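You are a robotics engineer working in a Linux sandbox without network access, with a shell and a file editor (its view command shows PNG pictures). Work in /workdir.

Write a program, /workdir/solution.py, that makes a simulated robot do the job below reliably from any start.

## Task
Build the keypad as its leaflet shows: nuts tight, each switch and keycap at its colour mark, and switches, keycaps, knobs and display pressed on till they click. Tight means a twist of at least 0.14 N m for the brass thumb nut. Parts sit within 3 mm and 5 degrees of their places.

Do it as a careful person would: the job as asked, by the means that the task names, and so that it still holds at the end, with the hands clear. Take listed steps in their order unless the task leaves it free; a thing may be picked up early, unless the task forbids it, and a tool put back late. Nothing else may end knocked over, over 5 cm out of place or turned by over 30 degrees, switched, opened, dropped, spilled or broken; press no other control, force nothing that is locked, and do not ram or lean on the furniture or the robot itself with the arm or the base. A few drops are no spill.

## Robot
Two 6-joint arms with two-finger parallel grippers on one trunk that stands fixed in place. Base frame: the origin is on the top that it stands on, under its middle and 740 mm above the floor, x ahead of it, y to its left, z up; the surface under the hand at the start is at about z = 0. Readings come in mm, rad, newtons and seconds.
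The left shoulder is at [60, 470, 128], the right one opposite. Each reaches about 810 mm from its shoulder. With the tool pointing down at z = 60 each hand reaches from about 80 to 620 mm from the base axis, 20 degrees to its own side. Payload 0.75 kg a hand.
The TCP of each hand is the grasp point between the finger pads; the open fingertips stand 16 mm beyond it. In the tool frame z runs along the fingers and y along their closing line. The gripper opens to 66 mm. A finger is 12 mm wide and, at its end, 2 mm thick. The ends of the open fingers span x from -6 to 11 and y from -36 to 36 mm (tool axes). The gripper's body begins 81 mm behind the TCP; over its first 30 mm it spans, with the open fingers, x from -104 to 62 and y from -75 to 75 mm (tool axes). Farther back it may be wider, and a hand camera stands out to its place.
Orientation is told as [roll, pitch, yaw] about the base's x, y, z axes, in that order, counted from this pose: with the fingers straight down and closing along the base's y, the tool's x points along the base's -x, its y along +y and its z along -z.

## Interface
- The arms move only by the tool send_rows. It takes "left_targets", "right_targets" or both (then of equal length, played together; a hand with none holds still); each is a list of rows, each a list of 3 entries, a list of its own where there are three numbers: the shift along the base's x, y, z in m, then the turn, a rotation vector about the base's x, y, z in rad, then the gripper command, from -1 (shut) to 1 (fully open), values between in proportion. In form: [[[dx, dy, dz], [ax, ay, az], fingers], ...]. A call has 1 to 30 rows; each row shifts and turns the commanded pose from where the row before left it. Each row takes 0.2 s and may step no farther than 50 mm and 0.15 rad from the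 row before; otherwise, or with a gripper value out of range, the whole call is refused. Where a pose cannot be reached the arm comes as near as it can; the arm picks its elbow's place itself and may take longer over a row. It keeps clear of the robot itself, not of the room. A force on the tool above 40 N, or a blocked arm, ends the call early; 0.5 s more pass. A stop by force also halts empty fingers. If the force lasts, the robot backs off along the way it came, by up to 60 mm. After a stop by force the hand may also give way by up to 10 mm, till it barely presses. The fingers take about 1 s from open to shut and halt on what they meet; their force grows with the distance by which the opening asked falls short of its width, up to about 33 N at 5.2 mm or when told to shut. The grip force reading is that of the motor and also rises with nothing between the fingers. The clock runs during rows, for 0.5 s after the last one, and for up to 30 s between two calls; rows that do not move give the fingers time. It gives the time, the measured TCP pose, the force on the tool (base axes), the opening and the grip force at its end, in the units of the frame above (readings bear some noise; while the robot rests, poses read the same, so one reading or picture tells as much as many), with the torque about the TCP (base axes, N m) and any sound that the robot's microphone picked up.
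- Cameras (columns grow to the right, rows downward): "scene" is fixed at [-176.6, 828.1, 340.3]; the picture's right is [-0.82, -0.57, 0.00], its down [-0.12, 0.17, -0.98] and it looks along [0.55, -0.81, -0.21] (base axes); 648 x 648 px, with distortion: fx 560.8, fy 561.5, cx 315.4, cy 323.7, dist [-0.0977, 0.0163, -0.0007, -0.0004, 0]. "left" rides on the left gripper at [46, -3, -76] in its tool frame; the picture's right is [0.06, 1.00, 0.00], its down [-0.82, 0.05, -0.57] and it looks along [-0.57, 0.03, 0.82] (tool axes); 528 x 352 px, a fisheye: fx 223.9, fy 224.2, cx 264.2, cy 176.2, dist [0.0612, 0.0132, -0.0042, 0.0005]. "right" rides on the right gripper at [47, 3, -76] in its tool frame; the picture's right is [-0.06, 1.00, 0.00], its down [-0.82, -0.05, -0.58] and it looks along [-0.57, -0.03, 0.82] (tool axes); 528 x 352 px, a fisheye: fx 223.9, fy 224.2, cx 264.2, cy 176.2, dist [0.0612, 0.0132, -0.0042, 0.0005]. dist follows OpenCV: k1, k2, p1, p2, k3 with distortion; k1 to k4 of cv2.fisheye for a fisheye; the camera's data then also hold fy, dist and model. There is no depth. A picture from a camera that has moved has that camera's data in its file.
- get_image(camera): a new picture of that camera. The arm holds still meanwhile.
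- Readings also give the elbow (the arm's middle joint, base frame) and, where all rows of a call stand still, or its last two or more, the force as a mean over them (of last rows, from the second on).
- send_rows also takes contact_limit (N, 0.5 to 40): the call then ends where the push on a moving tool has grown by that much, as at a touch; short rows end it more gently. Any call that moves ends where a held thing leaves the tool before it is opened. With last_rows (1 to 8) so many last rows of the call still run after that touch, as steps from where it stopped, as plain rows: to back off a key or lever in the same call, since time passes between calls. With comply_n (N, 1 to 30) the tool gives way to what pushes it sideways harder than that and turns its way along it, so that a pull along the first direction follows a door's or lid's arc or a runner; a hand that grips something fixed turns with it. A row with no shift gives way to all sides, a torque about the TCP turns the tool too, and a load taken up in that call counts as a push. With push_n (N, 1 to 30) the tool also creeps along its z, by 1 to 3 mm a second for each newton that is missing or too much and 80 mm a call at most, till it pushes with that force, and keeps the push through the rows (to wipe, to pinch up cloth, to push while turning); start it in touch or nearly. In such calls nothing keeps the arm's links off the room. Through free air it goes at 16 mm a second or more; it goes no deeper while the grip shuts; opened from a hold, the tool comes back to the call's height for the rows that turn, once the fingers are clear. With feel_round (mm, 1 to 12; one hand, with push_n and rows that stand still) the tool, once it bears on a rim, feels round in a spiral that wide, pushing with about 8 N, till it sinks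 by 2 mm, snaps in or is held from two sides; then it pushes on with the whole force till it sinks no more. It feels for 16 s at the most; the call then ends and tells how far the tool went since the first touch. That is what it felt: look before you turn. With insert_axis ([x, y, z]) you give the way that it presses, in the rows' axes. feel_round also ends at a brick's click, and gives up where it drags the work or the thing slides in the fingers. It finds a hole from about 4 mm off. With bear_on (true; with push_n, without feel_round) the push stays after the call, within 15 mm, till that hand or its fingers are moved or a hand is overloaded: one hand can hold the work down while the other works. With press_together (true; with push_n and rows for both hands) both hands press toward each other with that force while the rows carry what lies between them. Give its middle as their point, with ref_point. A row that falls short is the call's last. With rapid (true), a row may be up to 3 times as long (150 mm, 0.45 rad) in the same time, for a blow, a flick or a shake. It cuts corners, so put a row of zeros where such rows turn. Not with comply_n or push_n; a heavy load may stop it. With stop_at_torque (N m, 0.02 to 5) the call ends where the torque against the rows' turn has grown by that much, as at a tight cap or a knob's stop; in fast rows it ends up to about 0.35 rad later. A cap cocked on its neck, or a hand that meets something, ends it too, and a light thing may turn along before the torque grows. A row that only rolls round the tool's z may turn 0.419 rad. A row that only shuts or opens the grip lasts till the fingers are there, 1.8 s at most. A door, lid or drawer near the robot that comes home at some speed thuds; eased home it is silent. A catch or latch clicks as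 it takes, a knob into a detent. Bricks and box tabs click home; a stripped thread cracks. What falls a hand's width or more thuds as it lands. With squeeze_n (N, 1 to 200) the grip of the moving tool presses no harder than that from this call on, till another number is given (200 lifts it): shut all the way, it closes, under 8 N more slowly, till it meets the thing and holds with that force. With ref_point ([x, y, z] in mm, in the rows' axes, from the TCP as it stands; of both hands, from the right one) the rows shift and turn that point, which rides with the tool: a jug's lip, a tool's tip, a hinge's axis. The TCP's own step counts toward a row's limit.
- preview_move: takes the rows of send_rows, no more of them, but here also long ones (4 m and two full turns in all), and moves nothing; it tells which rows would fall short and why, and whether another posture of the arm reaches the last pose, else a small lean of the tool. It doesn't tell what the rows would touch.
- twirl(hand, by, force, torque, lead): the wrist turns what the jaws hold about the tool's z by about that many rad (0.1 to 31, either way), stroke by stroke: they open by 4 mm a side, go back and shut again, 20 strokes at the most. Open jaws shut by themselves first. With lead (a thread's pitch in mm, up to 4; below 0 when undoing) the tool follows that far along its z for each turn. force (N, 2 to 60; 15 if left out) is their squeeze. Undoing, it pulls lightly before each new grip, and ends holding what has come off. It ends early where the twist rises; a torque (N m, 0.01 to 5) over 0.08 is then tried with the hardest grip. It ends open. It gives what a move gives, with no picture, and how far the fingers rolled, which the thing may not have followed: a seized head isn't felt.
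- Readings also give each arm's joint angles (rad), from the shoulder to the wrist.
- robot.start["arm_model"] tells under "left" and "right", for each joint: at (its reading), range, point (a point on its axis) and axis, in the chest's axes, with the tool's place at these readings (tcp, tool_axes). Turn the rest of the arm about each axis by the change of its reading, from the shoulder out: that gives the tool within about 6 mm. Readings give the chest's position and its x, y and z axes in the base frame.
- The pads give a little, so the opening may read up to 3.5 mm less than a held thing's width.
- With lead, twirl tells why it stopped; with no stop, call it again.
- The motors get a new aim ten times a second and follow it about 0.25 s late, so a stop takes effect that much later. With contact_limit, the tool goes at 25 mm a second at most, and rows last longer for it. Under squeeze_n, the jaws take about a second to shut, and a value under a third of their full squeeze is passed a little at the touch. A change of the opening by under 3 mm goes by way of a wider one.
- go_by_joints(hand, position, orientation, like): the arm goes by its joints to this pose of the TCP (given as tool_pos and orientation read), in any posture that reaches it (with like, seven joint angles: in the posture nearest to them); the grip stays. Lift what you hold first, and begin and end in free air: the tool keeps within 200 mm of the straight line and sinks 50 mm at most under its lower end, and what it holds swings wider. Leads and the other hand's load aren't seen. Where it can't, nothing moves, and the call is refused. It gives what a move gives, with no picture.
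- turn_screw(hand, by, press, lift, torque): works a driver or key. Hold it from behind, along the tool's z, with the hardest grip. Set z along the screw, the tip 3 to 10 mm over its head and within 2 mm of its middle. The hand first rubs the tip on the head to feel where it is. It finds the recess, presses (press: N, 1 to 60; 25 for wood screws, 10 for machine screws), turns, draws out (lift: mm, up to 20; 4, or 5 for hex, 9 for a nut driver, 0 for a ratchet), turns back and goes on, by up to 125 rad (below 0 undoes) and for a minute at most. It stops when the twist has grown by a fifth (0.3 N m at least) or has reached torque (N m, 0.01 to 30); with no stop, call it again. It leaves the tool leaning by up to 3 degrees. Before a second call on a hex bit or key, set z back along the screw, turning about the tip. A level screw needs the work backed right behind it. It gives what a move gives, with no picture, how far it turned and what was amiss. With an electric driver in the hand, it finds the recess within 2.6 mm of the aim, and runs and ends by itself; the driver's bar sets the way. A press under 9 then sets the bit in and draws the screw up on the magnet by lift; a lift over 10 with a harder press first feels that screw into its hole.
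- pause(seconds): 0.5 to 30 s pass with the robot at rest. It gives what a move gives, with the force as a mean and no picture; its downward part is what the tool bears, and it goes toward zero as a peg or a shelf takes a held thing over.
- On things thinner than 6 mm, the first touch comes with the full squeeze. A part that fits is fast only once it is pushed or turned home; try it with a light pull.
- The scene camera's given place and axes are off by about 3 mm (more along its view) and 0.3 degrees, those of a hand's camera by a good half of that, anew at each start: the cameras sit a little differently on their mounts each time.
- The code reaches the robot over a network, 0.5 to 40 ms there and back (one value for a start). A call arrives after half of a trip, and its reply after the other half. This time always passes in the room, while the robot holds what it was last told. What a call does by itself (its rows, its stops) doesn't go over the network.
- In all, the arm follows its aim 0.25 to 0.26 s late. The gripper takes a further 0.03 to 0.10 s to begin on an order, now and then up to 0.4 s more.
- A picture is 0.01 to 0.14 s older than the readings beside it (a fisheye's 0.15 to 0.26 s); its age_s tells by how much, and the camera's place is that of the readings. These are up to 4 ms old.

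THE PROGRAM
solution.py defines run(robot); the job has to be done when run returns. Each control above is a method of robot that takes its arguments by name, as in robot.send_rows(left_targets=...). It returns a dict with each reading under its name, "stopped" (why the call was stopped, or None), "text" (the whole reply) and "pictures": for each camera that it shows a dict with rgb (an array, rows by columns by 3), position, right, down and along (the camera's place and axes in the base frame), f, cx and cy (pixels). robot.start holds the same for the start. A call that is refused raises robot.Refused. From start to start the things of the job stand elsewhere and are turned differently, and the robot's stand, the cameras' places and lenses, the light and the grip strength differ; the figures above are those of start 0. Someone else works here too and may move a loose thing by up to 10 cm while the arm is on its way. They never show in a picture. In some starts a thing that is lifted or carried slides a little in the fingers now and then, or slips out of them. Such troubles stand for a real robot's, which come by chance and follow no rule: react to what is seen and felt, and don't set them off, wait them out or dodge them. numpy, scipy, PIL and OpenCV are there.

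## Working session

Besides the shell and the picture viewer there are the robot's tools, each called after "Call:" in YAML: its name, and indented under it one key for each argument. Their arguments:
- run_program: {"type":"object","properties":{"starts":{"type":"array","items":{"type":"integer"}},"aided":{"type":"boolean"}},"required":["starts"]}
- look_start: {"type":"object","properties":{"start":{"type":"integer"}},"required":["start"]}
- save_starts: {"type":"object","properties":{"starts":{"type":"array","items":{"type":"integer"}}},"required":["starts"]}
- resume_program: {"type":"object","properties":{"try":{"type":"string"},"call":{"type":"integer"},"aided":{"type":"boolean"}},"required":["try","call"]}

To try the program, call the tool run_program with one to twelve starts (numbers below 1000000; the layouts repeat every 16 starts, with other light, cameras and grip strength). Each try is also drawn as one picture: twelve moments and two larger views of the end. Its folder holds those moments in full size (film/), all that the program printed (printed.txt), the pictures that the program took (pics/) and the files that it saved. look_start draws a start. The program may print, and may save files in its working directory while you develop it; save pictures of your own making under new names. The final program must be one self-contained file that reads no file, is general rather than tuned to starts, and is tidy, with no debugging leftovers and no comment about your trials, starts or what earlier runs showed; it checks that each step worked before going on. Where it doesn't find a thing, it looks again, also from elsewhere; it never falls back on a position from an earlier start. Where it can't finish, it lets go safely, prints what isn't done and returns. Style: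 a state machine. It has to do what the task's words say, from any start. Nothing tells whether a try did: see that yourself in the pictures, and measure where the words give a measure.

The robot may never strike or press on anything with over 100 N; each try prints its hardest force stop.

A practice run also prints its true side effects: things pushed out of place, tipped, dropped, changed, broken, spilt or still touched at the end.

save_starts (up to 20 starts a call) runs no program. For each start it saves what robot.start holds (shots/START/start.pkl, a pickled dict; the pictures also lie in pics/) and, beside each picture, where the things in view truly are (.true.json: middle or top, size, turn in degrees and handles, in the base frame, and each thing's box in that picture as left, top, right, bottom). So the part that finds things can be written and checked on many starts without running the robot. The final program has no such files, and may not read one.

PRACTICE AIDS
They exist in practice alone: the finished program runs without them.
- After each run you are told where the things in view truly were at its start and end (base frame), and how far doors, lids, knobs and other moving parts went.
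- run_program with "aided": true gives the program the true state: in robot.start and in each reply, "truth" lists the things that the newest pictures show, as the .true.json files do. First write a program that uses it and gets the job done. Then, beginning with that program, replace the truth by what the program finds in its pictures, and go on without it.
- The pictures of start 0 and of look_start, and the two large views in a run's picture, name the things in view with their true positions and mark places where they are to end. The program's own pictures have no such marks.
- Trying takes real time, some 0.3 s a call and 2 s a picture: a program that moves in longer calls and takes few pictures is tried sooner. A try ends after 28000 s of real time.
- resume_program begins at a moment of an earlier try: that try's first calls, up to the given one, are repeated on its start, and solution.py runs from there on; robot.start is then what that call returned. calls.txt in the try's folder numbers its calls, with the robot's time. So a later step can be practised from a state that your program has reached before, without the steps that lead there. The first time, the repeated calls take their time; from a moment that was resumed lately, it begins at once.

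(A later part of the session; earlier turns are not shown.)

```bash
cd /workdir; sed -n 1,400p src/p_job.py
```

```text
# ---------------------------------------------------------------- the job

MOST_FAILURES = 14
GOOD_SHARE = 0.35       # of a large part's outline that a picture has to bear out
BOARD_TRAVEL = 75.0     # the height at which boards are carried
BOARD_FLOORS = (17, 4, 29)      # about how high a loose board lies: on the rack, on the bench, on the studs
SMALL_PARTS_REGION = np.array([(10, -580), (515, 110)])
BOARDS_REGION = np.array([(60, -120), (540, 450)])


class Step:
    """One board or small part that goes onto the case, or, without a place there, only out of its way."""

    def __init__(self, part, at=None, under=None, near=None):
        self.part, self.under, self.failures = part, under, 0
        self.near = near        # where to fetch it from, if that matters
        self.mounted = False    # whether it has been let go on its seat
        self.snapped = False    # whether it has been heard to snap in
        self.pops = 0           # the count of pops when it was last known to be home
        self.twists = []        # what a nut has borne in each stroke
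        self.board = part if isinstance(part, Board) else None
        if self.board:
            self.name, self.seat = part.name, pose(part.seat)
        else:
            self.kind, self.name = part[0], f"{part[1]} {part[0]}"
            self.shape, self.fitting = SHAPES[self.kind], FITTINGS[self.kind]
            self.seat = None if at is None else pose((*at, self.fitting.home))


def leaflet_steps():
    steps = []
    for board in BOARDS:
        steps.append(Step(board, under=steps[-1] if steps else None))
    plate = steps[-1]
    steps += [Step(("nut", "brass"), (x, STUD_Y), plate) for x in STUD_X]
    switches = [Step(("switch", colour), (KEY_X[colour], STUD_Y), plate) for colour in COLOURS]
    steps += switches + [Step(("cap", switch.part[1]), switch.seat[:2, 3], switch) for switch in switches]
    steps.append(Step(("display", "purple"), apply(pose(CIRCUIT.seat), HEADER.mean(axis=0))[:2], plate))
    return steps + [Step(("knob", "grey"), CIRCUIT.seat[:2] + at, plate) for at in ENCODERS]


class Job:
    """The state machine. Each state is a method that returns the next state."""

    def __init__(self, robot):
        self.robot = robot
        self.left, self.right = Arm(robot, "left"), Arm(robot, "right")
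        self.arm = self.left            # the arm at work; all poses are as this arm sees them
        self.to_do, self.done, self.left_undone = leaflet_steps(), [], []
        self.mat = self.case = self.case_goal = self.drag = None
        self.case_moves = 0
        self.case_seen = 0.0            # when a picture last bore out both the sides and the ends of the case
        self.overview = None            # a picture of the case from before a board in the hand hides it
        self.surveyed = False
        self.boards, self.homes = {}, {}    # where each loose board was last seen, and where it can be put back
        self.sightings = []
        self.target = None              # the sighting being fetched, with its pictures and its pose
        self.grip = self.held = None    # the grip in use, and the pose of the held part in the tool's frame

    def run(self):
        state = self.survey
        while state:
            try:
                state = state()
            except Exception as trouble:
                log('TROUBLE',trouble,'' if isinstance(trouble,Trouble) else __import__('traceback').format_exc())  #dbg
                print(f"trouble in {state.__name__}: {trouble}")
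                if state == self.finish or not self.to_do:
                    break
                self.step.failures += 1
                state = self.finish if self.step.failures > 2 * MOST_FAILURES else self.recover
        missing = [step.name for step in self.left_undone + self.to_do]
        missing += ["a part that popped out and did not click again"] * (self.right.clicks() < len(self.pressed()))
        print("not done: " + ", ".join(missing) if missing else "the keypad is built")

    @property
    def step(self):
        return self.to_do[0]

    # ------------------------------------------------------------ what lies where

    def pressed(self):
        """The steps done whose parts hold by a click."""
        return [step for step in self.done if not step.board and step.fitting.force]

    def keypad(self, *more):
        """The case with all that is on it by now, and with what these further steps add."""
        steps = self.done + list(more)
        blocks = [block(apply(step.seat, square(*step.shape.size)), step.fitting.home) for step in steps if not step.board]
        return stack([step.board for step in steps if step.board], blocks)

    def obstacles(self, but=None):
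        """Boxes around the mat, the keypad and the loose small parts."""
        along = self.mat[1] - self.mat[0]
        boxes = [(level(self.mat[0], np.arctan2(along[1], along[0])), [(0, 0, -20), (np.linalg.norm(along), 840, MAT_TOP)])]
        boxes += [(self.case, corners) for corners in self.keypad().blocks + [block(square(*CASE.size), -20)]]
        boxes += [(self.case, block(circle(6, STUD_TOP, (x, STUD_Y)), 0)) for x in STUD_X]
        for sighting in self.sightings:
            score, part = sighting.best()
            if sighting is not but and score > 0.75:
                boxes.append((sighting.fits[part][1], block(square(*SHAPES[part[0]].size + 2), -10)))
            elif sighting is not but and sighting.clearness > 0.25:
                boxes.append((pose(sighting.at), block(square(22, 22, 8), -20)))
        return boxes

    def free_spot(self, near):
        """A bare place on the mat, close to a point."""
        boards = [footprint(CASE, self.case)] + [footprint(board, frame) for board, frame in self.boards.items()]

        def cost(spot):
            room = [np.linalg.norm((spot - sighting.at)[:2]) - 12 for sighting in self.sightings]
            room += [-inside(corners, spot) for corners in boards]
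            room += [inside(self.mat, spot), 540 - reach_of("right", spot)]
            return shortfall(np.array(room) / 42) + np.linalg.norm((spot - near)[:2]) / 600

        return min(ground_grid((210, -370), (440, 10), MAT_TOP, 12.0).reshape(-1, 3), key=cost)

    def look_past(self, view):
        """A copy of the picture without the pixels of the thing in the hand."""
        view = copy(view)
        if self.held is not None:
            corners = self.step.board.rim if self.step.board else self.step.shape.corners
            view.blank(apply(view.tool @ self.held, corners))
        return view

    def search(self, board, last_seen, floors):
        """Looks for a large part where it was last seen, then all over the arm's side. Returns its pose."""
        self.arm.gap = self.arm.gap if self.held is not None else FULL_OPENING
        for all_over in (False, True):
            views = [self.look_past(view) for view in look_from(self.arm, SURVEYS[self.arm.side] * all_over)]
            at = (locate(views, board, floors, BENCH)[0] if all_over else last_seen)[:3, 3]
            views = []
            for _ in range(4):
                views.append(self.look_past(look_at(self.arm, at, 105, views)))
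                frame, shares = locate(views, board, floors, at[:2] + [[-170], [170]])
                if min(shares) > GOOD_SHARE and len(views) > 1:
                    return frame
                if shares[0] > GOOD_SHARE:
                    at = (at + frame[:3, 3]) / 2
                elif len(views) > 1:
                    break
        raise Trouble(f"the {board.name} is not to be seen")

    def find_case(self):
        self.case = self.search(self.keypad(), self.case, [MAT_TOP + CASE_FEET])
        self.case_seen = self.arm.reply["time"]

    def sees_case(self, views):
        """Updates the case's pose if these pictures bear it out. Its ends, which may glare, need not show every time."""
        keypad, now = self.keypad(), self.arm.reply["time"]
        rounds = [(4, NEAR, True), (4, WIDE, True)] + [(1.5, NEAR, False)] * (now < self.case_seen + 90)
        for lengthwise, reaches, with_ends in rounds:
            frame, (sides, ends) = follow_outlines(views, keypad, level(self.case[:3, 3], yaw_of(self.case)),
                                                   (lengthwise, 4, 3, 0.006, 0.006, 0.03), reaches)
            counts = follow_outlines.last  #dbg
            newest = follow_outlines(views[-1:], keypad, frame, (1, 1, 1, 0.003, 0.003, 0.005), (3, 2))[1][0]
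            log('  case #%d'%views[-1].n,ps(frame),'by',(inverse(self.case)@frame)[:3,3].round(1),'%.2f %.2f'%(sides,ends),*counts,'newest %.2f'%newest)  #dbg
            if sides > GOOD_SHARE and newest > 0.6 * GOOD_SHARE and (ends > GOOD_SHARE or not with_ends):
                self.case, self.case_seen = frame, now if with_ends else self.case_seen
                return True
        return False

    def measure_case(self, views):
        if not self.sees_case(views):
            self.arm.rise(30)
            self.find_case()
            raise Trouble("the case was not where it had been")

    def use(self, arm):
        if arm is not self.arm:
            park(self.arm)
            self.arm = arm
            self.find_case()

    def sight(self, views, region):
        """Renews the sightings in a region as far as these pictures show it, the wanted part on the keypad included."""
        self.sightings = [old for old in self.sightings if np.any(old.at[:2] < region[0])
                          or np.any(old.at[:2] > region[1]) or not clear_views(views, old.at, 1)]
        self.sightings += find_sightings(views, footprint(CASE, self.case), region)
        if self.done and not self.step.board:
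            alike = [step.seat[:3, 3] for step in self.done if not step.board and step.part[1] == self.step.part[1]]
            alike += [CIRCUIT.seat + (*at, 0) for at in ENCODERS if self.step.kind != "knob"]
            self.sightings += find_strays(views, self.case, self.step.part, apply(self.case, np.reshape(alike, (-1, 3))))

    def look_around(self, at):
        views = []
        for _ in range(3):
            views.append(look_at(self.arm, at, 100, views))
        self.sight(views, np.clip(at[:2] + [[-130], [130]], *SMALL_PARTS_REGION))

    def seen_on_seat(self, view):
        """Whether the part shows on its seat, in this picture or else in one from elsewhere."""
        step, views = self.step, [view]
        while True:
            self.measure_case(views[-1:])
            seat = self.case @ step.seat
            score, frame = Matcher(views[-1], apply(seat, step.shape.middle), step.shape, 6).match(seat)
            log('  on seat %.2f'%score,(inverse(seat)@frame)[:2,3].round(1),paint_of(patches_of(views[-1:],step.kind,frame),step.kind,frame))  #dbg
            bare = likeness(views[-1:], "switch", self.case @ step.under.seat) if step.kind == "cap" else 0
            seen = score > max(SHOWN[step.kind], bare) and np.linalg.norm(step_to(seat, frame)[:2]) < 4
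            if seen or len(views) > 1:
                return seen
            views.append(look_at(self.arm, seat[:3, 3], 55, views))

    # ------------------------------------------------------------ states: the course of the job

    def survey(self):
        """Calibrates both arms and notes where the boards, the mat, the case and the small parts lie."""
        self.arm = self.left
        views = calibrate(self.left)
        self.boards = {board: locate(views, board, BOARD_FLOORS[:2], BOARDS_REGION)[0] for board in BOARDS}
        self.arm = self.right
        views = calibrate(self.right)
        self.mat = find_mat(views)
        self.case, shares = locate(views, CASE, [MAT_TOP + CASE_FEET], BENCH)
        if min(shares) < GOOD_SHARE:
            self.find_case()
        self.sight(views, SMALL_PARTS_REGION)
        align(self.right, views, touch_mat(self.right, [self.free_spot(near) for near in TOUCH_PLACES]))
        self.mat, self.surveyed = find_mat(views), True
        if min(shares) > GOOD_SHARE:
            self.case = follow_outlines(views, CASE, self.case, (8, 8, 10, 0.01, 0.01, 0.05), WIDE)[0]
        log('  case after touches',ps(self.case))  #dbg
        return self.choose_step

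    def choose_step(self):
        while self.to_do and (self.step.failures > MOST_FAILURES or self.step.under in self.left_undone):
            self.left_undone.append(self.to_do.pop(0))
        if self.right.clicks() < len(self.pressed()) and not (self.to_do and self.step.mounted):
            self.doubt_a_part()
        if not self.to_do:
            return self.finish
        if not self.surveyed:
            return self.survey
        if self.step.seat is not None and self.plan_case():
            return self.clear_way
        self.use(self.left if self.step.board else self.right)
        if self.step.mounted:
            return self.check_board if self.step.board else self.check_part
        return self.find_board if self.step.board else self.find_part

    def doubt_a_part(self):
        """A part has popped out: puts the nearest of those that have not been checked since back on the list."""
        doubted = [step for step in self.pressed()
                   if step.pops < self.right.pops and all(other.under is not step for other in self.done)]
        if doubted:
            hand = inverse(self.case) @ self.right.true_pose()
            self.redo(min(doubted, key=lambda step: np.linalg.norm(step_to(hand, step.seat)[:2])))

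    def redo(self, step):
        step.twists = []
        self.done.remove(step)
        self.to_do.insert(0, step)

    def plan_case(self):
        """Whether the case has to be moved; if so, sets its goal and the next drag toward it."""
        for_boards = self.step.board is not None
        now = awkwardness(self.case, for_boards, self.mat)
        margin = 0.9 if self.case_goal is None and (self.done or self.case_moves) else 0.3
        if now > margin and self.case_goal is None:
            self.case_goal = place_for_case(
                self.case, for_boards, self.mat, [point for board, frame in self.boards.items() for point in apply(frame, board.rim)],
                [sighting.at for sighting in self.sightings if sighting.best()[0] > 0.75])
        self.drag = None
        if now > margin and now > awkwardness(self.case_goal, for_boards, self.mat) + margin and self.case_moves < 14:
            top = max([CASE.size[2]] + [step.board.seat[2] + step.board.size[2] for step in self.done if step.board])
            self.drag = next_drag(self.case, self.case_goal, self.mat, top, self.obstacles(), self.arm.side)
        log('  awkward %.2f'%now,'goal',None if self.case_goal is None else (ps(self.case_goal),'%.2f'%awkwardness(self.case_goal,for_boards,self.mat)),self.drag and (self.drag.side,self.drag.end,ps(self.drag.way[-1])))  #dbg
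        self.case_goal = self.case_goal if self.drag else None
        return self.drag is not None

    def clear_way(self):
        """Has a small part set aside if it lies where the case is to go."""
        self.case_moves += 1
        for sighting in self.sightings:
            score, part = sighting.best()
            if score > 0.75 and self.case_moves < 8 and in_the_way(self.drag.way, self.case_goal, sighting.at)[0]:
                self.to_do.insert(0, Step(part, near=sighting.at))
                return self.choose_step
        return self.move_case

    def step_done(self):
        log('DONE',self.step.name,'failures',self.step.failures)  #dbg
        self.step.pops = self.right.pops
        self.done.append(self.to_do.pop(0))
        return self.choose_step

    def recover(self):
        """Lifts the hand clear, and goes on with or without the part in it."""
        if self.held is None and self.arm.gap == 0:
            self.arm.set_gap(36)
        self.arm.rise(40)
        if self.held is None:
            return self.choose_step
        if not self.arm.holds(self.grip.width):
            return self.lose_part
        if self.step.board:
            return self.put_board_back
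        take_anew = self.step.failures % 3 == 0 or self.step.seat is None or not self.grip.direct
        return self.set_part_down if take_anew else self.check_hold

    def lose_part(self):
        """The part has left the fingers; it is looked for where it may have fallen."""
        at = apply(self.arm.true_pose(), self.held[:3, 3])
        print(f"the {self.step.name} slipped out of the fingers")
        self.held = None
        self.arm.set_gap(FULL_OPENING)
        if self.step.board:
            self.boards[self.step.board] = pose(np.r_[at[:2], RACK_TOP])
        else:
            self.look_around(at * (1, 1, 0) + 15 * UP)
        return self.choose_step

    def finish(self):
        if self.held is not None:
            self.put_board_back() if self.step.board else self.set_part_down()
        self.arm.rise(30)
        park(self.arm)

    # ------------------------------------------------------------ states: the case and the boards

    def move_case(self):
        """Leads one end of the case toward where both arms reach it, by the stud or by the nut on it."""
        self.use(self.left if self.drag.side == "left" else self.right)
        arm, end, grip = self.arm, self.drag.end, self.drag.grip
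        arm.gap = FULL_OPENING
        arm.arrive(raised(self.case @ grip, 50))
        if not self.sees_case([arm.look()]):
            self.find_case()
            arm.arrive(raised(self.case @ grip, 50))
        arm.gap = STUD_GAP
        arm.land(raised(self.case @ grip, 8), 1.5)
        arm.sink_to((self.case @ grip)[2, 3] + 1.5)
        arm.set_gap(0)
        log('  shut',arm.reading('opening'),arm.reading('finger_force'))  #dbg
        nuts = [step for step in self.done if not step.board and step.kind == "nut" and step.seat[0, 3] * end > 0]
        if arm.holds(SHAPES["nut"].size[0] if nuts else 5):
            floor = arm.true_pose()[2, 3]
            for _ in range(5):
                if arm.true_pose()[2, 3] < floor + 6:
                    arm.shift(8 * UP, pace=4, rest=2)
            way = dragged(self.case, end, self.drag.way[-1])
            lifted = step_to(arm.to_read(way[0] @ grip), arm.aim)
            log('  lifted',lifted.round(2),'real %.1f'%(arm.true_pose()[2,3]-floor))  #dbg
            stopped = arm.follow([nudged(arm.to_read(frame @ grip), lifted) for frame in way[1:] + way[-1:]])
            for _ in range(3):
                short = step_to(arm.true_pose(), way[-1] @ grip)[:2]
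                if not stopped and np.linalg.norm(short) > 5:
                    stopped = arm.shift(np.clip(short, -20, 20), pace=6, rest=2)
            self.case = raised(arm.true_pose() @ inverse(grip), floor - arm.true_pose()[2, 3])
            log('  at end real %.1f'%(arm.true_pose()[2,3]-floor),arm.reading('contact_force'))  #dbg
            arm.sink_to(floor + 2, beyond=20)
        arm.set_gap(STUD_GAP)
        arm.rise(50)
        for step in nuts:
            self.redo(step)
        self.find_case()
        return self.choose_step

    def find_board(self):
        """Takes a close look at the case and at the board, and chooses the grip."""
        arm, board = self.arm, self.step.board
        arm.gap = FULL_OPENING
        if self.step.failures:
            self.boards[board] = self.search(board, self.boards[board], BOARD_FLOORS)
        lying, seat = self.boards[board], self.case @ self.step.seat
        if board is DAMPER and np.sin(yaw_of(lying)) > 0:
            lying = lying @ level((0, 0, 0), np.pi)
        tool = min(board_grips(), key=lambda grip: strain(arm.side, lying @ grip) + strain(arm.side, seat @ grip)
                   + reach_of(arm.side, (seat @ grip)[:3, 3]) / 500)
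        # A board that has come to lie on the case hides it; it goes back to its place first.
        on_case = beside_case(self.case, apply(lying, board.rim)).min() < 3 and board in self.homes
        if not on_case:
            arm.go(board_view(seat, tool))
            self.overview = arm.look()
            self.measure_case([self.overview])
        arm.arrive(board_view(lying, tool))
        view = arm.look()
        lying, shares = follow_outlines([view], board, lying, (6, 6, 4, 0.1, 0.02, 0.05), WIDE[1:])
        log('  board #%d'%view.n,ps(lying),shares.round(2),*follow_outlines.last)  #dbg
        if min(shares) < 0.7 * GOOD_SHARE:
            raise Trouble(f"the {board.name} is not where it had been")
        away = 0 if on_case else away_from_mat(view, board, lying)
        if not on_case and (away or board not in self.homes):
            self.homes[board] = lying @ pose((0, 24 * away, 0))
        if board is CIRCUIT and (on_case or away):
            self.grip = Grip(0, lying, by_header(tool), 5, 18, False)
        else:
            self.grip = Grip(0, lying, tool, board.size[1], board.size[1] + 14, not on_case)
        return self.pick_board

    def pick_board(self):
        arm, grip = self.arm, self.grip
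        tool = grip.part @ grip.tool
        arm.gap = min(grip.gap, FULL_OPENING)
        arm.land(raised(tool, 10), 1.2)
        if grip.direct and grip.part[2, 3] > RACK_TOP - 5:
            arm.sink_to(tool[2, 3])
```

```bash
cd /workdir; sed -n 400,780p src/p_job.py
```

```text
            arm.sink_to(tool[2, 3])
        else:
            arm.feel_down(arm.true_pose()[2, 3] - tool[2, 3] + 2, ease=0.4)
        arm.set_gap(0)
        log('  shut',arm.reading('opening'),(inverse(tool)@arm.true_pose())[:3,3].round(1))  #dbg
        if not arm.holds(grip.width):
            arm.set_gap(grip.gap)
            raise Trouble(f"the fingers missed the {self.step.name}")
        self.held = inverse(arm.true_pose()) @ grip.part
        arm.shift(40 * UP, pace=10)
        return self.lay_board if grip.direct else self.put_board_back

    def put_board_back(self):
        arm, home = self.arm, self.homes[self.step.board]
        arm.arrive(raised(home @ inverse(self.held), 30), over=BOARD_TRAVEL, pace=30)
        arm.feel_down(34)
        arm.set_gap(self.grip.width + LETTING_GO)
        self.held, self.boards[self.step.board] = None, home
        self.step.failures += 1
        arm.rise(45)
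        return self.choose_step

    def measure_board(self, view, spreads, reaches):
        """Updates the pose of the board in the hand. Returns whether the picture bears it out."""
        if not self.arm.holds(self.grip.width):
            raise Trouble(f"the {self.step.name} is no longer in the hand")
        frame, shares = follow_outlines([view], self.step.board, view.tool @ self.held, spreads, reaches)
        log('  held #%d'%view.n,ps(inverse(view.tool@self.held)@frame),shares.round(2),*follow_outlines.last,'to seat',ps(inverse(self.case@self.step.seat)@frame))  #dbg
        if min(shares) > 0.7 * GOOD_SHARE:
            self.held = inverse(view.tool) @ frame
        return min(shares) > 0.7 * GOOD_SHARE

    def lay_board(self):
        """Lowers the board over the studs and lets go above its seat, for it to slide down them."""
        arm, step = self.arm, self.step

        def goal(height):
            return raised(self.case @ step.seat @ inverse(self.held), height)

        arm.arrive(goal(38), over=BOARD_TRAVEL, pace=30)
        view = arm.look()
        if not (self.measure_board(view, (2, 2, 2, 0.03, 0.03, 0.02), NEAR)
                or self.measure_board(view, (6, 6, 6, 0.1, 0.1, 0.05), (20,) + WIDE)):
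            raise Trouble(f"the {step.name} has shifted in the fingers")
        hover = STUD_TOP - step.seat[2, 3] + 5
        for _ in range(4):
            arm.land(goal(hover), 0.6)
            view = arm.look()
            self.measure_board(view, (1, 1, 1.5, 0.01, 0.015, 0.01), NEAR)
            self.measure_case([self.overview, self.look_past(view)])
            log('  holes',self.hole_misses().round(1).tolist())  #dbg
            if np.linalg.norm(self.hole_misses()[:, :2], axis=1).max() < 1.0:
                break
        # Beside the circuit board there is no room for a finger below the top of the rim.
        arm.sink_to(goal(9.5 if step.board is CIRCUIT else 2)[2, 3])
        if step.board is not CIRCUIT:
            self.measure_board(arm.look(), (2, 2, 2, 0.03, 0.05, 0.02), NEAR)
            log('  holes sunk',self.hole_misses().round(1).tolist())  #dbg
            if self.hole_misses()[:, 2].max() > -1.5:
                raise Trouble(f"the {step.name} did not go over the studs")
        arm.set_gap(self.grip.width + LETTING_GO)
        self.held, step.mounted = None, True
        arm.rise(45)
        return self.check_board

    def hole_misses(self):
        """Where the holes of the board in the hand are, each counted from the top of its stud."""
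        studs = np.array([(x, STUD_Y, STUD_TOP) for x in STUD_X])
        holes = (studs - self.step.seat[:3, 3]) * (1, 1, 0)
        return apply(inverse(self.case) @ self.arm.true_pose() @ self.held, holes) - studs

    def check_board(self):
        """Looks whether the board lies flat on its seat, judged against the case in the same picture."""
        arm, step = self.arm, self.step
        self.boards[step.board] = self.case @ step.seat
        arm.gap, step.mounted = FULL_OPENING, False
        arm.go(board_view(self.case @ step.seat, self.grip.tool), over=0)
        view, below = arm.look(), self.keypad()
        below.blocks = self.keypad(step).blocks
        case, shares = follow_outlines([view], below, self.case, (4, 4, 3, 0.006, 0.006, 0.03))
        log('  case under it',(inverse(self.case)@case)[:3,3].round(1),shares.round(2),*follow_outlines.last)  #dbg
        self.case = case if shares[0] > GOOD_SHARE else self.case
        frame, shares = follow_outlines([view], step.board, self.case @ step.seat, (3, 3, 3, 0.03, 0.03, 0.02))
        off = step_to(self.case @ step.seat, frame)
        log('  laid #%d'%view.n,ps(inverse(self.case@step.seat)@frame),shares.round(2),*follow_outlines.last)  #dbg
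        if min(shares) < 0.7 * GOOD_SHARE or np.linalg.norm(off[:3] / (3, 3, 4)) > 1 or np.linalg.norm(off[3:]) > 0.045:
            raise Trouble(f"the {step.name} does not lie on its seat")
        del self.boards[step.board]
        return self.step_done

    # ------------------------------------------------------------ states: fetching a small part

    def find_part(self):
        """Takes a close look at the likeliest sighting of the part."""
        arm, part = self.arm, self.step.part
        arm.gap = FULL_OPENING
        likely = [sighting for sighting in self.sightings if part not in sighting.ruled_out and sighting.rating(part) > 0.33]
        if self.step.near is not None:
            likely = [sighting for sighting in likely if np.linalg.norm(sighting.at - self.step.near) < 25]
            if not likely:
                self.to_do.pop(0)
                return self.choose_step
        if not likely:
            self.sight(look_from(arm, SURVEYS[arm.side]), SMALL_PARTS_REGION)
            raise Trouble(f"the {self.step.name} had to be searched for anew")
        sighting = self.target = max(likely, key=lambda entry: entry.rating(part))
        expected = sighting.best()[0] > 0.75
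        sighting.ruled_out.add(part)
        sighting.inspect(lambda earlier: look_at(arm, sighting.at, 35, earlier), part)
        log('  inspect',part,sighting.at.round(),[v.n for v in sighting.views],{p[0][:3]+p[1][:3]:round(f[0],2) for p,f in sighting.fits.items() if p},ps(sighting.fits[part][1]) if part in sighting.fits else '')  #dbg
        score, seen = sighting.best()
        if seen == part and score > 0.68 - 0.012 * self.step.failures:
            sighting.ruled_out.clear()
            return self.pick_part
        if expected and score < 0.68:
            self.look_around(sighting.at)
            raise Trouble(f"the {self.step.name} is not where it had been")
        return self.find_part

    def pick_part(self):
        arm, step, sighting = self.arm, self.step, self.target
        frame = sighting.fits[step.part][1]
        upright, lowest = tilt_of(frame) < 0.16, step.shape.lowest(frame)
        frame = level(frame[:3, 3], yaw_of(frame)) if upright else frame
        # On the bench, the floor tells the height better than the pictures do.
        lift = MAT_TOP * (inside(self.mat, sighting.at) + lowest > 0.5) - step.shape.lowest(frame)
        if not sighting.floor and (upright or abs(lift) < 5):
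            frame = raised(frame, lift)
        options = grips(arm.side, step.kind, frame, self.obstacles(but=sighting))
        grip = next((grip for grip in options[:16] if arm.can_go(raised(grip.part @ grip.tool, 3))), None)
        if grip is None:
            raise Trouble(f"there is no way to take hold of the {step.name}")
        log('  grip cost %.2f'%grip.cost,'direct',grip.direct,'gap',grip.gap,ps(grip.part@grip.tool@hand_down((0,0,0))))  #dbg
        arm.gap, frame = grip.gap, grip.part
        arm.arrive(raised(frame @ grip.tool, 35))
        lean, standing = 0.1 * (not upright), upright and not sighting.floor
        spreads = (3, 3, 3 * (not standing), lean, lean, max(lean, 0.15 * bool(step.shape.period)))
        clear = apply(frame, step.shape.corners)[:, 2].max() + 3 - apply(frame @ grip.tool, finger_ends(20))[:, 2].min()
        for height in (clear, 4):
            sighting.views = ([] if standing else sighting.views) + [arm.look()]
            frame = fit_shape(patches_of(sighting.views, step.kind, frame), step.part, frame, spreads, (3, 2, 1, 0, 0))
            score = likeness(sighting.views[-1:], step.kind, frame)
            log('  pre #%d'%sighting.views[-1].n,ps(frame),'%.2f'%score)  #dbg
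            if score < 0.3:
                raise Trouble(f"the {step.name} has moved")
            arm.land(raised(frame @ grip.tool, height), 1.2 if height > 4 else 0.8)
        arm.sink_to((frame @ grip.tool)[2, 3])
        arm.set_gap(0)
        if not arm.holds(grip.width):
            arm.set_gap(grip.gap)
            raise Trouble(f"the fingers missed the {step.name}")
        # The pads centre and square the part; they leave its place and its lean along their faces as it was.
        off = step_to(inverse(grip.tool), inverse(arm.true_pose()) @ frame)
        self.grip, self.held = grip, nudged(inverse(grip.tool), off * (1, 0, 1, 0, 1, 0))
        log('  shut',arm.reading('opening'),'off',off.round(2))  #dbg
        self.sightings = [other for other in self.sightings if np.linalg.norm((other.at - sighting.at)[:2]) > 12]
        arm.shift(35 * UP, pace=12)
        return self.check_hold if grip.direct and step.seat is not None else self.set_part_down

    def measure_part(self):
        """Updates the pose of the part in the hand. One picture tells little of its depth and lean."""
        arm, step = self.arm, self.step
        if not arm.holds(self.grip.width):
            raise Trouble(f"the {step.name} is no longer in the hand")
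        view = arm.look().in_tool()
        patches = patches_of([view], step.kind, self.held)
        frame = fit_shape(patches, step.part, self.held, (4, 0.5, 4, 0.01, 0.15, 0.01), (4, 3, 2, 1, 0, 0, 0))
        loose = frame  #dbg
        if abs(step_to(self.held, frame)[4]) < 0.2:
            before, after = (apply(entry, step.shape.middle) - view.camera[:3, 3] for entry in (self.held, frame))
            slid = abs(after[2] - before[2]) > 3
            shift = after * (1 if slid else before[2] / after[2]) - before
            frame = fit_shape(patches, step.part, pose(shift) @ self.held, (2, 0.5, 2 * slid, 0, 0, 0), (1, 0, 0))
        log('  hold #%d'%view.n,'loose',(step_to(self.held,loose)*[1,1,1,57,57,57]).round(1),'%.2f'%likeness([view],step.kind,loose),'taken',step_to(self.held,frame)[:3].round(1),'%.2f'%likeness([view],step.kind,frame),'at',frame[:3,3].round(1))  #dbg
        gain = likeness([view], step.kind, frame) - likeness([view], step.kind, self.held)
        log('    gain %.2f'%gain)  #dbg
        if gain > 0.03 or gain > -0.02 and np.linalg.norm(step_to(self.held, frame)[:3]) < 1.2:
            self.held = frame

    def set_part_down(self):
        """Stands the part on a bare place, as upright as it goes, to take it anew from there."""
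        arm, step = self.arm, self.step
        spot = self.free_spot(np.array([300, -230, 0]))
        goal = setting_down(arm.side, step.kind, self.held, spot, self.obstacles())
        arm.arrive(raised(goal, 35))
        self.measure_part()
        goal = setting_down(arm.side, step.kind, self.held, spot, self.obstacles())
        log('  set down',ps(goal@self.held),'tool',ps(goal@hand_down((0,0,0))))  #dbg
        arm.arrive(raised(goal, 20), over=0)
        arm.land(raised(goal, 10), 2.0)
        arm.feel_down(18)
        frame = arm.true_pose() @ self.held
        arm.set_gap(self.grip.width + LETTING_GO)
        self.held = None
        self.sightings.append(Sighting(apply(frame, step.shape.middle), 0.5, {step.part: (0.76, frame)}, disturbed=True))
        step.failures += 1
        arm.rise(45)
        return self.choose_step

    # ------------------------------------------------------------ states: mounting a small part

    def at_seat(self, tool, height):
        """This tool pose, given in the part's frame, with the part this high over its seat and either way round."""
        # The camera sees the case best when it looks from the middle toward the nearer end.
        seat, side = self.step.seat, self.arm.side
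        tools = [self.case @ seat @ level((0, 0, 0), np.pi * (seat[0, 3] < 0) + turn) @ tool for turn in (0, np.pi)]
        return raised(tools[strain(side, tools[0]) > strain(side, tools[1]) + 0.4], height)

    def mounting_pose(self, height):
        """The tool pose that has the held part this high over where it first meets its seat."""
        return self.at_seat(inverse(self.held), self.step.fitting.entry - self.step.fitting.home + height)

    def check_hold(self):
        """Measures the part in the fingers against the bare mat beside the keypad."""
        tool = self.mounting_pose(20)
        tool[:2, 3] = self.free_spot(tool[:3, 3])[:2]
        self.arm.go(tool, over=75)
        self.measure_part()
        off = step_to(inverse(self.grip.tool), self.held)
        if abs(off[0]) > 4 or not -3 < off[2] < 3.5 or abs(off[4]) > 0.1:
            return self.set_part_down
        return self.align_part

    def align_part(self):
        """Looks at the seat and brings the part close over it."""
        arm = self.arm
        arm.arrive(self.mounting_pose(30) @ pose((-30, 0, 0)), over=75)
        overview = self.look_past(arm.look())
        self.measure_case([overview])
        arm.land(self.mounting_pose(11), attempts=1)
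        self.measure_case([overview, self.look_past(arm.look())])
        for _ in range(2):
            miss = arm.land(self.mounting_pose(6), 0.55, attempts=5)
            log('  hover miss',(step_to(arm.true_pose(), self.mounting_pose(6))*[1,1,1,57,57,57]).round(1))  #dbg
            if np.linalg.norm(miss[:2]) < 0.7 and abs(miss[2]) < 3:
                break
        if not arm.holds(self.grip.width):
            raise Trouble(f"the {self.step.name} is no longer in the hand")
        return self.start_nut if self.step.kind == "nut" else self.press_part

    def above_seat(self):
        return (inverse(self.case @ self.step.seat) @ self.arm.true_pose() @ self.held)[:3, 3]

    def clicks_due(self):
        """The count of clicks once this part and all before it are home."""
        return max(self.arm.clicks(), len(self.pressed())) + 1

    def press_part(self):
        """Presses the part on until it clicks; where it bears on a rim, the hand feels round for the way in."""
        arm, step = self.arm, self.step
        snaps, clicks, found = arm.snaps, arm.clicks(), step.fitting.found - step.fitting.home
        arm.press(step.fitting.force, self.above_seat()[2] + 6, self.clicks_due(), self.above_seat()[2] - found)
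        log('  pressed',arm.snaps-snaps,self.above_seat().round(1))  #dbg
        if arm.snaps == snaps and self.above_seat()[2] > found and arm.holds(self.grip.width):
            arm.feel_round(step.fitting.force)
            log('  felt round',arm.snaps-snaps,self.above_seat().round(1))  #dbg
        step.snapped, (*aside, height) = arm.snaps > snaps, self.above_seat()
        sunk = -2.5 < height < found and np.hypot(*aside) < 2.5 and step.kind != "cap" and arm.holds(self.grip.width)
        if not step.snapped and not sunk:
            raise Trouble(f"the {step.name} did not go in")
        self.held, step.mounted = None, True
        arm.set_gap(self.grip.width + LETTING_GO)
        arm.rise(45)
        return self.step_done if arm.clicks() > clicks else self.check_part

    def press_from_above(self):
        """Pushes a part that stands on its seat but may not have clicked, with the shut fingers."""
        arm, step, snaps = self.arm, self.step, self.arm.snaps
        arm.gap, top = 0, self.at_seat(grip_pose((0, 0, 0)), step.shape.height)
        arm.arrive(raised(top, 25), over=0.1)
        arm.land(raised(top, 10), 0.8)
        arm.press(step.fitting.force + 4, 18, self.clicks_due())
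        log('  top press',arm.snaps-snaps,(inverse(top)@arm.true_pose())[:3,3].round(1))  #dbg
        step.snapped |= arm.snaps > snaps
        arm.rise(40)
        arm.set_gap(40)
        return self.step_done if step.snapped else self.take_back

    def take_back(self):
        """The part is not home, so it counts as a loose part that lies on the keypad."""
        step = self.step
        frame, step.mounted, step.snapped, step.twists = self.case @ step.seat, False, False, []
        self.sightings.append(Sighting(apply(frame, step.shape.middle), 0.5, {step.part: (0.76, frame)}, True, frame[2, 3]))
        raise Trouble(f"the {step.name} is not home")

    def check_part(self):
        """Looks whether the part that was let go is on its seat."""
        self.arm.gap = 40
        self.arm.go(self.at_seat(grip_pose((0, 0, 0)) @ pose((-15, 0, 0)), 48), over=75)
        if not self.seen_on_seat(self.arm.look()):
            return self.take_back
        return self.take_nut_anew if self.step.kind == "nut" else self.press_from_above

    # ------------------------------------------------------------ states: the nuts

    def start_nut(self):
        """Sets the nut onto the stud and loosens the grip."""
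        arm = self.arm
        if not arm.feel_down(11):
            raise Trouble("the nut did not meet the stud")
        log('  on stud',self.above_seat().round(1))  #dbg
        if np.linalg.norm(self.above_seat()[:2]) > 1.3 and self.step.failures < 4:
            raise Trouble("the nut came down beside the stud's middle")
        self.held, self.step.mounted = None, True
        arm.set_gap(0, 15)
        return self.run_nut_down

    def regrip_nut(self, squeeze):
        """Opens the fingers, rolls back, and shuts them again around the stud. Returns whether they hold the nut."""
        arm = self.arm
        arm.set_gap(28)
        between_tips = apply(arm.true_pose(), (FINGER_MIDDLE - NUT_OFF_MIDDLE, 0, FINGERTIP))
        off = apply(self.case @ self.step.seat, 5.5 * UP) - between_tips
        arm.shift(np.clip(0.4 * off, -2, 2))
        arm.roll_to(-2.2)
        arm.set_gap(0, squeeze)
        log('    regrip off',off.round(1),'op',arm.reading('opening'))  #dbg
        return arm.holds(self.step.shape.size[0])

    def leave_nut(self):
        self.arm.set_gap(self.step.shape.size[0] + LETTING_GO)
        self.arm.rise(45)

    def run_nut_down(self):
        """Turns the nut with a light grip until it goes hard."""
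        for _ in range(14):
            if self.arm.roll_to(2.5, stop_at_torque=0.1) or not self.regrip_nut(15):
                break
        self.leave_nut()
        return self.check_part

    def take_nut_anew(self):
        """Centres the open fingers around the nut."""
        arm, around = self.arm, self.at_seat(grip_pose((0, 0, 0)) @ pose((NUT_OFF_MIDDLE, 0, 0)), self.step.fitting.tips)
        arm.gap = 32
        arm.arrive(raised(around, 20), over=0.1)
        arm.land(raised(around, 3), 0.8)
        arm.sink_to(around[2, 3])
        return self.tighten_nut

    def twist_nut(self, idle):
        """One short stroke. Returns the highest twist that the nut has borne, beyond the wrist's idle twist."""
        twists = []
        while len(twists) < 5 and self.arm.sure_of_aim and max(twists, default=0) < TIGHT + 0.05:
            self.arm.roll(0.2, 0.1)
            twists.append(self.arm.twist() - idle)
        log('    twists',np.round(twists,2),'idle %.2f'%idle)  #dbg
        return max(twists, default=0)

    def tighten_nut(self):
        """Turns the nut with the hardest grip until it has twice borne more than the twist asked for."""
        arm, step, idle = self.arm, self.step, []
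        for _ in range(3):
            arm.roll(0.1)
            idle.append(arm.twist())
        for stroke in range(6):
            if not arm.sure_of_aim or not self.regrip_nut(200):
                break
            step.twists.append(self.twist_nut(np.mean(idle)))
            if sorted([0] + step.twists)[-2] > TIGHT + (0.03 if len(step.twists) < 6 else 0.01):
                self.leave_nut()
                return self.step_done
            if stroke and max(step.twists[-2:]) < 0.06 and step.failures < MOST_FAILURES and self.regrip_nut(15):
                step.failures, step.twists = step.failures + 1, []
                return self.run_nut_down
        bare_stud = stroke == 0 and arm.reading("opening") < 8
        self.leave_nut()
        if bare_stud:
            return self.take_back
        raise Trouble("the nut is not tight yet")


def run(robot):
    Job(robot).run()
```

```bash
cd /workdir; cat src/n_survey.py src/o_plan.py
```

```text
# ---------------------------------------------------------------- looking over the bench

# Where each hand looks from, as x, y, z and yaw.
SURVEYS = {
    "left": [(400, 290, 150, 0), (290, 290, 150, 0), (300, 290, 90, 1.57), (380, 250, 90, 0.3), (400, 130, 150, 0),
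             (330, 250, 100, -1.57), (330, 100, 150, -1.57), (280, 20, 130, -1.57), (200, 120, 150, -1.57),
             (250, 280, 100, -2.9), (250, 100, 130, -0.5), (300, 400, 150, 0)],
    "right": [(330, -430, 150, 0), (400, -300, 150, 0), (400, -150, 150, 0), (300, -30, 150, 0.6),
              (330, -60, 130, 1.57), (230, -60, 150, 1.57), (230, -170, 150, 1.57), (230, -300, 150, 1.57),
              (260, -420, 150, 1.57), (250, -330, 100, 2.9), (200, -170, 100, 2.9), (300, -250, 80, 1.57),
              (320, -220, 80, 0), (330, -300, 80, -1.57), (200, -250, 150, -1.57), (260, -480, 150, -1.57)]}
# The height at which each hand sees things of a strong colour, and how unsure that is.
COLOUR_HEIGHTS = {
    "left": {"pink": (22, 1), "orange": (25, 2), "green": (16, 8)},
    "right": {"red": (13, 3), "yellow": (13, 2), "green": (13, 3), "blue": (13, 3), "orange": (25, 2), "purple": (12, 3)}}
TOUCH_PLACES = np.array([(230, -340, 0), (410, -340, 0), (420, -60, 0), (230, -60, 0)])


def look_from(arm, stops):
    """Takes a picture from each stop."""
    views = []
    for *at, yaw in stops:
        arm.go(hand_down(at, yaw), over=75)
        views.append(arm.look())
    return views


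def align(arm, views, touches=()):
    align_views(arm.calibration, views, COLOUR_HEIGHTS[arm.side], touches)
    for view in views:
        view.refresh(arm.gains)


def calibrate(arm):
    """Looks over the arm's side of the bench and fits the calibration to the pictures, which it returns."""
    arm.gap = FULL_OPENING
    arm.take_command()
    views = look_from(arm, SURVEYS[arm.side])
    fit_mount(arm.calibration, views)
    arm.gains = white_balance(views)
    for view in views:
        view.refresh(arm.gains)
    align(arm, views)
    return views


def touch_mat(arm, spots):
    """Touches the mat with the shut fingers at each spot. Returns the joint angles of the touches that met it."""
    arm.gap, touches = 0, []
    for spot in spots:
        arm.arrive(grip_pose(spot + 20 * UP), over=70)
        touched = arm.feel_down(30, ease=0)
        log('  touch',spot.round(),touched,'%.1f'%(apply(arm.true_pose(),(FINGER_MIDDLE,0,FINGERTIP))[2]-MAT_TOP))  #dbg
        if touched and apply(arm.true_pose(), (FINGER_MIDDLE, 0, FINGERTIP))[2] < MAT_TOP + 8:
            touches.append(joints_for(arm.side, arm.read_pose()))
    arm.rise(40)
    arm.gap = FULL_OPENING
    return touches


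def park(arm):
    *at, yaw = SURVEYS[arm.side][-1]
    arm.go(hand_down(at, yaw), over=110)


def look_at(arm, at, height, earlier=()):
    """Takes a picture of this point from the easiest pose whose camera is well away from those of earlier views."""
    options = []
    for yaw, lean, back in product(np.arange(12) * np.pi / 6, (0, 0.25, 0.5), (0, 35, 70)):
        tool = grip_pose(at + height * UP, yaw, lean) @ pose((back, 0, 0))
        camera = apply(tool, arm.calibration.mount[:3, 3])
        cost = strain(arm.side, tool) + lean + back / 60 + 0.02 * np.linalg.norm(turn_of(tool @ inverse(arm.aim)))
        options.append((cost + shortfall([np.linalg.norm(camera - view.camera[:3, 3]) / 80 for view in earlier]) * 3, tool))
    for cost, tool in sorted(options, key=first)[:12]:
        if cost < 3 and arm.can_go(tool):
            arm.go(tool)
            return arm.look()
    raise Trouble(f"the {arm.side} hand cannot look at {at.round()}")


# ---------------------------------------------------------------- choosing grips and places

# For each kind of part: how high above its underside the fingertips take it; the height of its underside in the
# case's frame where it first meets its seat, where it has surely found it and where it is home; the hardest push.
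Fitting = namedtuple("Fitting", "tips entry found home force")
FITTINGS = {"nut": Fitting(4, STUD_TOP, 20, 16.6, 0), "switch": Fitting(7.5, 16.6, 14.3, 11.6, 16),
            "cap": Fitting(3.5, 26.6, 21.3, 22.6, 14), "display": Fitting(3, 15.6, 13.8, 11.6, 16),
            "knob": Fitting(4, 30.5, 26, 20, 18)}
TIGHT = 0.14            # the twist of a tight nut, in N m
NUT_OFF_MIDDLE = 2.5    # a nut is held nearer to the tool's axis than the middle of the fingertips is
LETTING_GO = 20         # how much wider than a part the fingers open, so that they do not brush it on their way up
STUD_GAP = 34           # how far they open around a stud or the nut on it
# part is the pose of the part, tool that of the tool in the part's frame; direct grips are fit for mounting it.
Grip = namedtuple("Grip", "cost part tool width gap direct")
# end is -1 or 1 along the case, grip the tool's pose in the case's frame, way the poses that the case goes through.
Drag = namedtuple("Drag", "worth side end grip way")


def clearance(points, boxes):
    """How far the points stay from the table and from boxes, each a pose and two corners; below 0 inside."""
    least = points[:, 2].min()
    for frame, (low, high) in boxes:
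        local = (points - frame[:3, 3]) @ frame[:3, :3]
        beyond = np.maximum(low - local, local - high)
        least = min(least, np.min(np.linalg.norm(np.maximum(beyond, 0), axis=1) + np.minimum(beyond.max(axis=1), 0)))
    return least


def finger_ends(gap):
    """Points on the outside of the fingers' ends, in the tool's frame."""
    rings = [(16.2, -1.4, 8.5, 2), (9, -4, 10, 5), (2, -6.5, 11.3, 8), (-10, -11, 13.7, 13.5)]
    return np.array([(x, sign * (gap / 2 + y), z) for z, back, front, thick in rings
                     for x in np.linspace(back, front, 3) for y in (0, thick) for sign in (1, -1)])


def crowding(tool, gap, boxes):
    """The cost of the fingers and the gripper's body coming near to other things."""
    return shortfall([clearance(apply(tool, finger_ends(gap)), boxes) / 2.2, clearance(apply(tool, GRIPPER_BODY), boxes) / 12])


def grips(side, kind, frame, boxes):
    """The ways to take hold of a small part, the best first."""
    shape, options = SHAPES[kind], []
    if not shape.period and tilt_of(frame) > 0.1:
        frame = frame @ level((0, 0, 0), np.arctan2(-frame[2, 0], frame[2, 1]))
    for quarter in np.arange(0, 3.99, 1 if shape.period else 1 / 3):
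        lengthwise = kind == "display" and quarter % 2 == 1
        part = frame @ level((0, 0, 0), (quarter - lengthwise) * np.pi / 2)
        width = shape.size[0 if lengthwise else 1]
        tools = [(grip_pose(shape.middle, lengthwise * np.pi / 2, lean) @ pose((0, 0, depth)), 1 + abs(lean) - depth / 8, False)
                 for lean in np.radians(range(-150, 151, 10)) for depth in (3, 1, -1)]
        if tilt_of(frame) < 0.12 and lengthwise == (kind == "display"):
            tool = grip_pose(FITTINGS[kind].tips * UP, lengthwise * np.pi / 2)
            tools.append((tool @ pose((NUT_OFF_MIDDLE * (kind == "nut"), 0, 0)), 0, True))
        for tool, cost, direct in tools:
            if (part @ tool)[2, 2] < -0.6:
                cost += 2 * strain(side, part @ tool) + 2 * abs((part @ tool)[2, 1])
                options += [Grip(cost + crowding(part @ tool, width + room, boxes) + extra, part, tool, width, width + room, direct)
                            for room, extra in ((15, 0), (7, 0.4)) if cost < 6]
    return sorted(options, key=first)


def setting_down(side, kind, held, at, boxes):
    """The tool pose that sets a held part down on this point as nearly upright as the arm can."""
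    options = []
    for yaw, lean in product(np.arange(12) * np.pi / 6, np.arange(-0.85, 0.66, 0.05)):
        tool = grip_pose(at, yaw, lean)
        lowest = min(SHAPES[kind].lowest(tool @ held), apply(tool, finger_ends(20))[:, 2].min())
        tool = raised(tool, at[2] - lowest)
        cost = 3 * tilt_of(tool @ held) + strain(side, tool) + strain(side, raised(tool, 60))
        options.append((cost + shortfall([clearance(apply(tool, GRIPPER_BODY), boxes) / 15]), tool))
    return min(options, key=first)[1]


def board_grips():
    """The tool poses that hold a board by its long edges, with the nearer hole in the camera's view."""
    return [grip_pose((-32 * np.cos(yaw), 0, -1.5), yaw) for yaw in (0, np.pi)]


def board_view(frame, tool):
    """The tool pose from which to look at a board that is taken or laid down with this grip."""
    return raised(frame @ tool @ pose((40, 0, 0)), 42)


def by_header(tool):
    """The same grip, moved onto the header of the circuit board."""
    return pose(HEADER.mean(axis=0) - 3.5 * UP - apply(tool, (FINGER_MIDDLE, 0, FINGERTIP))) @ tool


def away_from_mat(view, board, frame):
    """For a board on the table with the mat's edge close along one side, the way off it (-1 or 1 across); else 0."""
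    near, far = (grey_share(view, apply(frame, [(x, sign * (board.size[1] / 2 + 11), 5) for x in range(-60, 61, 5)]))
                 for sign in (-1, 1))
    return np.sign(near - far) if frame[2, 3] < 4.5 and abs(near - far) > 0.3 else 0


def footprint(board, frame):
    return apply(frame, square(*board.size[:2]))


def awkwardness(case, boards_left, mat):
    """How badly the case lies for the arms that have to work on it."""
    ends = apply(case, [(x, y + CIRCUIT.seat[1], 0) for x, y in ENCODERS])
    room = [(575 - reach_of("right", ends).max()) / 35, (ends[:, 0].min() - 150) / 40, (440 - ends[:, 0].max()) / 30,
            (min(inside(mat, corner) for corner in footprint(CASE, case)) + 15) / 20]
    if boards_left:
        room.append((575 - reach_of("left", apply(case, [(0, 0, 0), (0, STUD_Y, 0)])).max()) / 30)
    return shortfall(room)


def beside_case(case, points):
    """How far points lie outside the case, seen from above."""
    local = (np.reshape(points, (-1, 3)) - case[:3, 3]) @ case[:3, :2]
    return np.linalg.norm(np.maximum(np.abs(local) - CASE.size[:2] / 2, 0), axis=1)


def dragged(case, end, goal):
    """The poses that the case goes through as the stud at one end (-1 or 1) is lifted and led to its goal.

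    The feet at the other end trail behind it, like the wheel of a barrow."""
    stud, feet = (end * STUD_X[1], STUD_Y, 0), (-end * 110, 0, 0)
    frames = [level(case[:3, 3], yaw_of(case))]
    start = apply(frames[0], stud)
    stop = np.r_[apply(goal, stud)[:2], start[2]]
    for at in np.linspace(start, stop, 2 + int(np.linalg.norm(stop - start) / 8))[1:]:
        before, after = (complex(*(point - apply(frames[-1], feet))[:2]) for point in (apply(frames[-1], stud), at))
        frames.append(level(at, yaw_of(frames[-1]) + np.angle(after / before)) @ pose(-np.array(stud)))
    return frames


def next_drag(case, goal, mat, top, boxes, side_in_use):
    """The drag that brings the case nearest to its goal, or None; top is the height from which the studs stand free.

    An end whose feet are off the mat comes first, or they would catch on its edge."""
    options = []
    for side, end, yaw, lean in product(SHOULDERS, (-1, 1), np.arange(12) * np.pi / 6, (0, 0.3, -0.3, 0.5, -0.5)):
        grip = grip_pose((end * STUD_X[1], STUD_Y, top + 5 * abs(lean)), yaw, lean)

        def within_reach(frame):
            return span_of(side, frame @ grip) < 612 and strain(side, eased(side, frame @ grip, 585)) < 1

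        way = list(takewhile(within_reach, dragged(case, end, goal))) if within_reach(case) else []
        if len(way) > 2:
            overhang = 25 - min(inside(mat, corner) for corner in apply(case, square(0, 40, 0, (end * 110, 0))))
            ease = 4 * (side == side_in_use) + 2 * abs(np.cos(yaw)) + 0.5 * end * np.cos(yaw) - 10 * abs(lean)
            ease -= 3 * min(strain(side, case @ grip), 2) + 20 * crowding(case @ raised(grip, 3), STUD_GAP, boxes)
            options.append(Drag(len(way) + np.interp(overhang, (0, 20, 30), (0, 10, 60)) + ease, side, end, grip, way))
    return max(options, key=first, default=None)


def in_the_way(way, goal, points):
    """Which small parts, given by their middles, the case would touch on this way or crowd at its goal."""
    return (np.min([beside_case(frame, points) for frame in way], axis=0) < 22) | (beside_case(goal, points) < 32)


def place_for_case(case, boards_left, mat, boards, parts):
    """A pose for the case that the arms reach well and that keeps clear of boards and parts, given as points."""
    options = []
    for x, y, yaw in product(range(250, 371, 10), range(-110, 41, 10), np.radians(range(-60, 61, 10))):
        goal = level((x, y, case[2, 3]), yaw_of(case) + wrap(yaw - yaw_of(case), np.pi))
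        way = np.linalg.norm(step_to(case, goal) * (1, 1, 0, 0, 0, 100))
        near_boards = shortfall(beside_case(goal, boards).min(initial=100) / 15 - 0.5)
        options.append((awkwardness(goal, boards_left, mat) + near_boards + way / 3000, goal))
    options = [(cost + 0.15 * in_the_way(line(case, goal, 20), goal, parts).sum(), goal) for cost, goal in sorted(options, key=first)[:100]]
    return min(options, key=first)[1]
```

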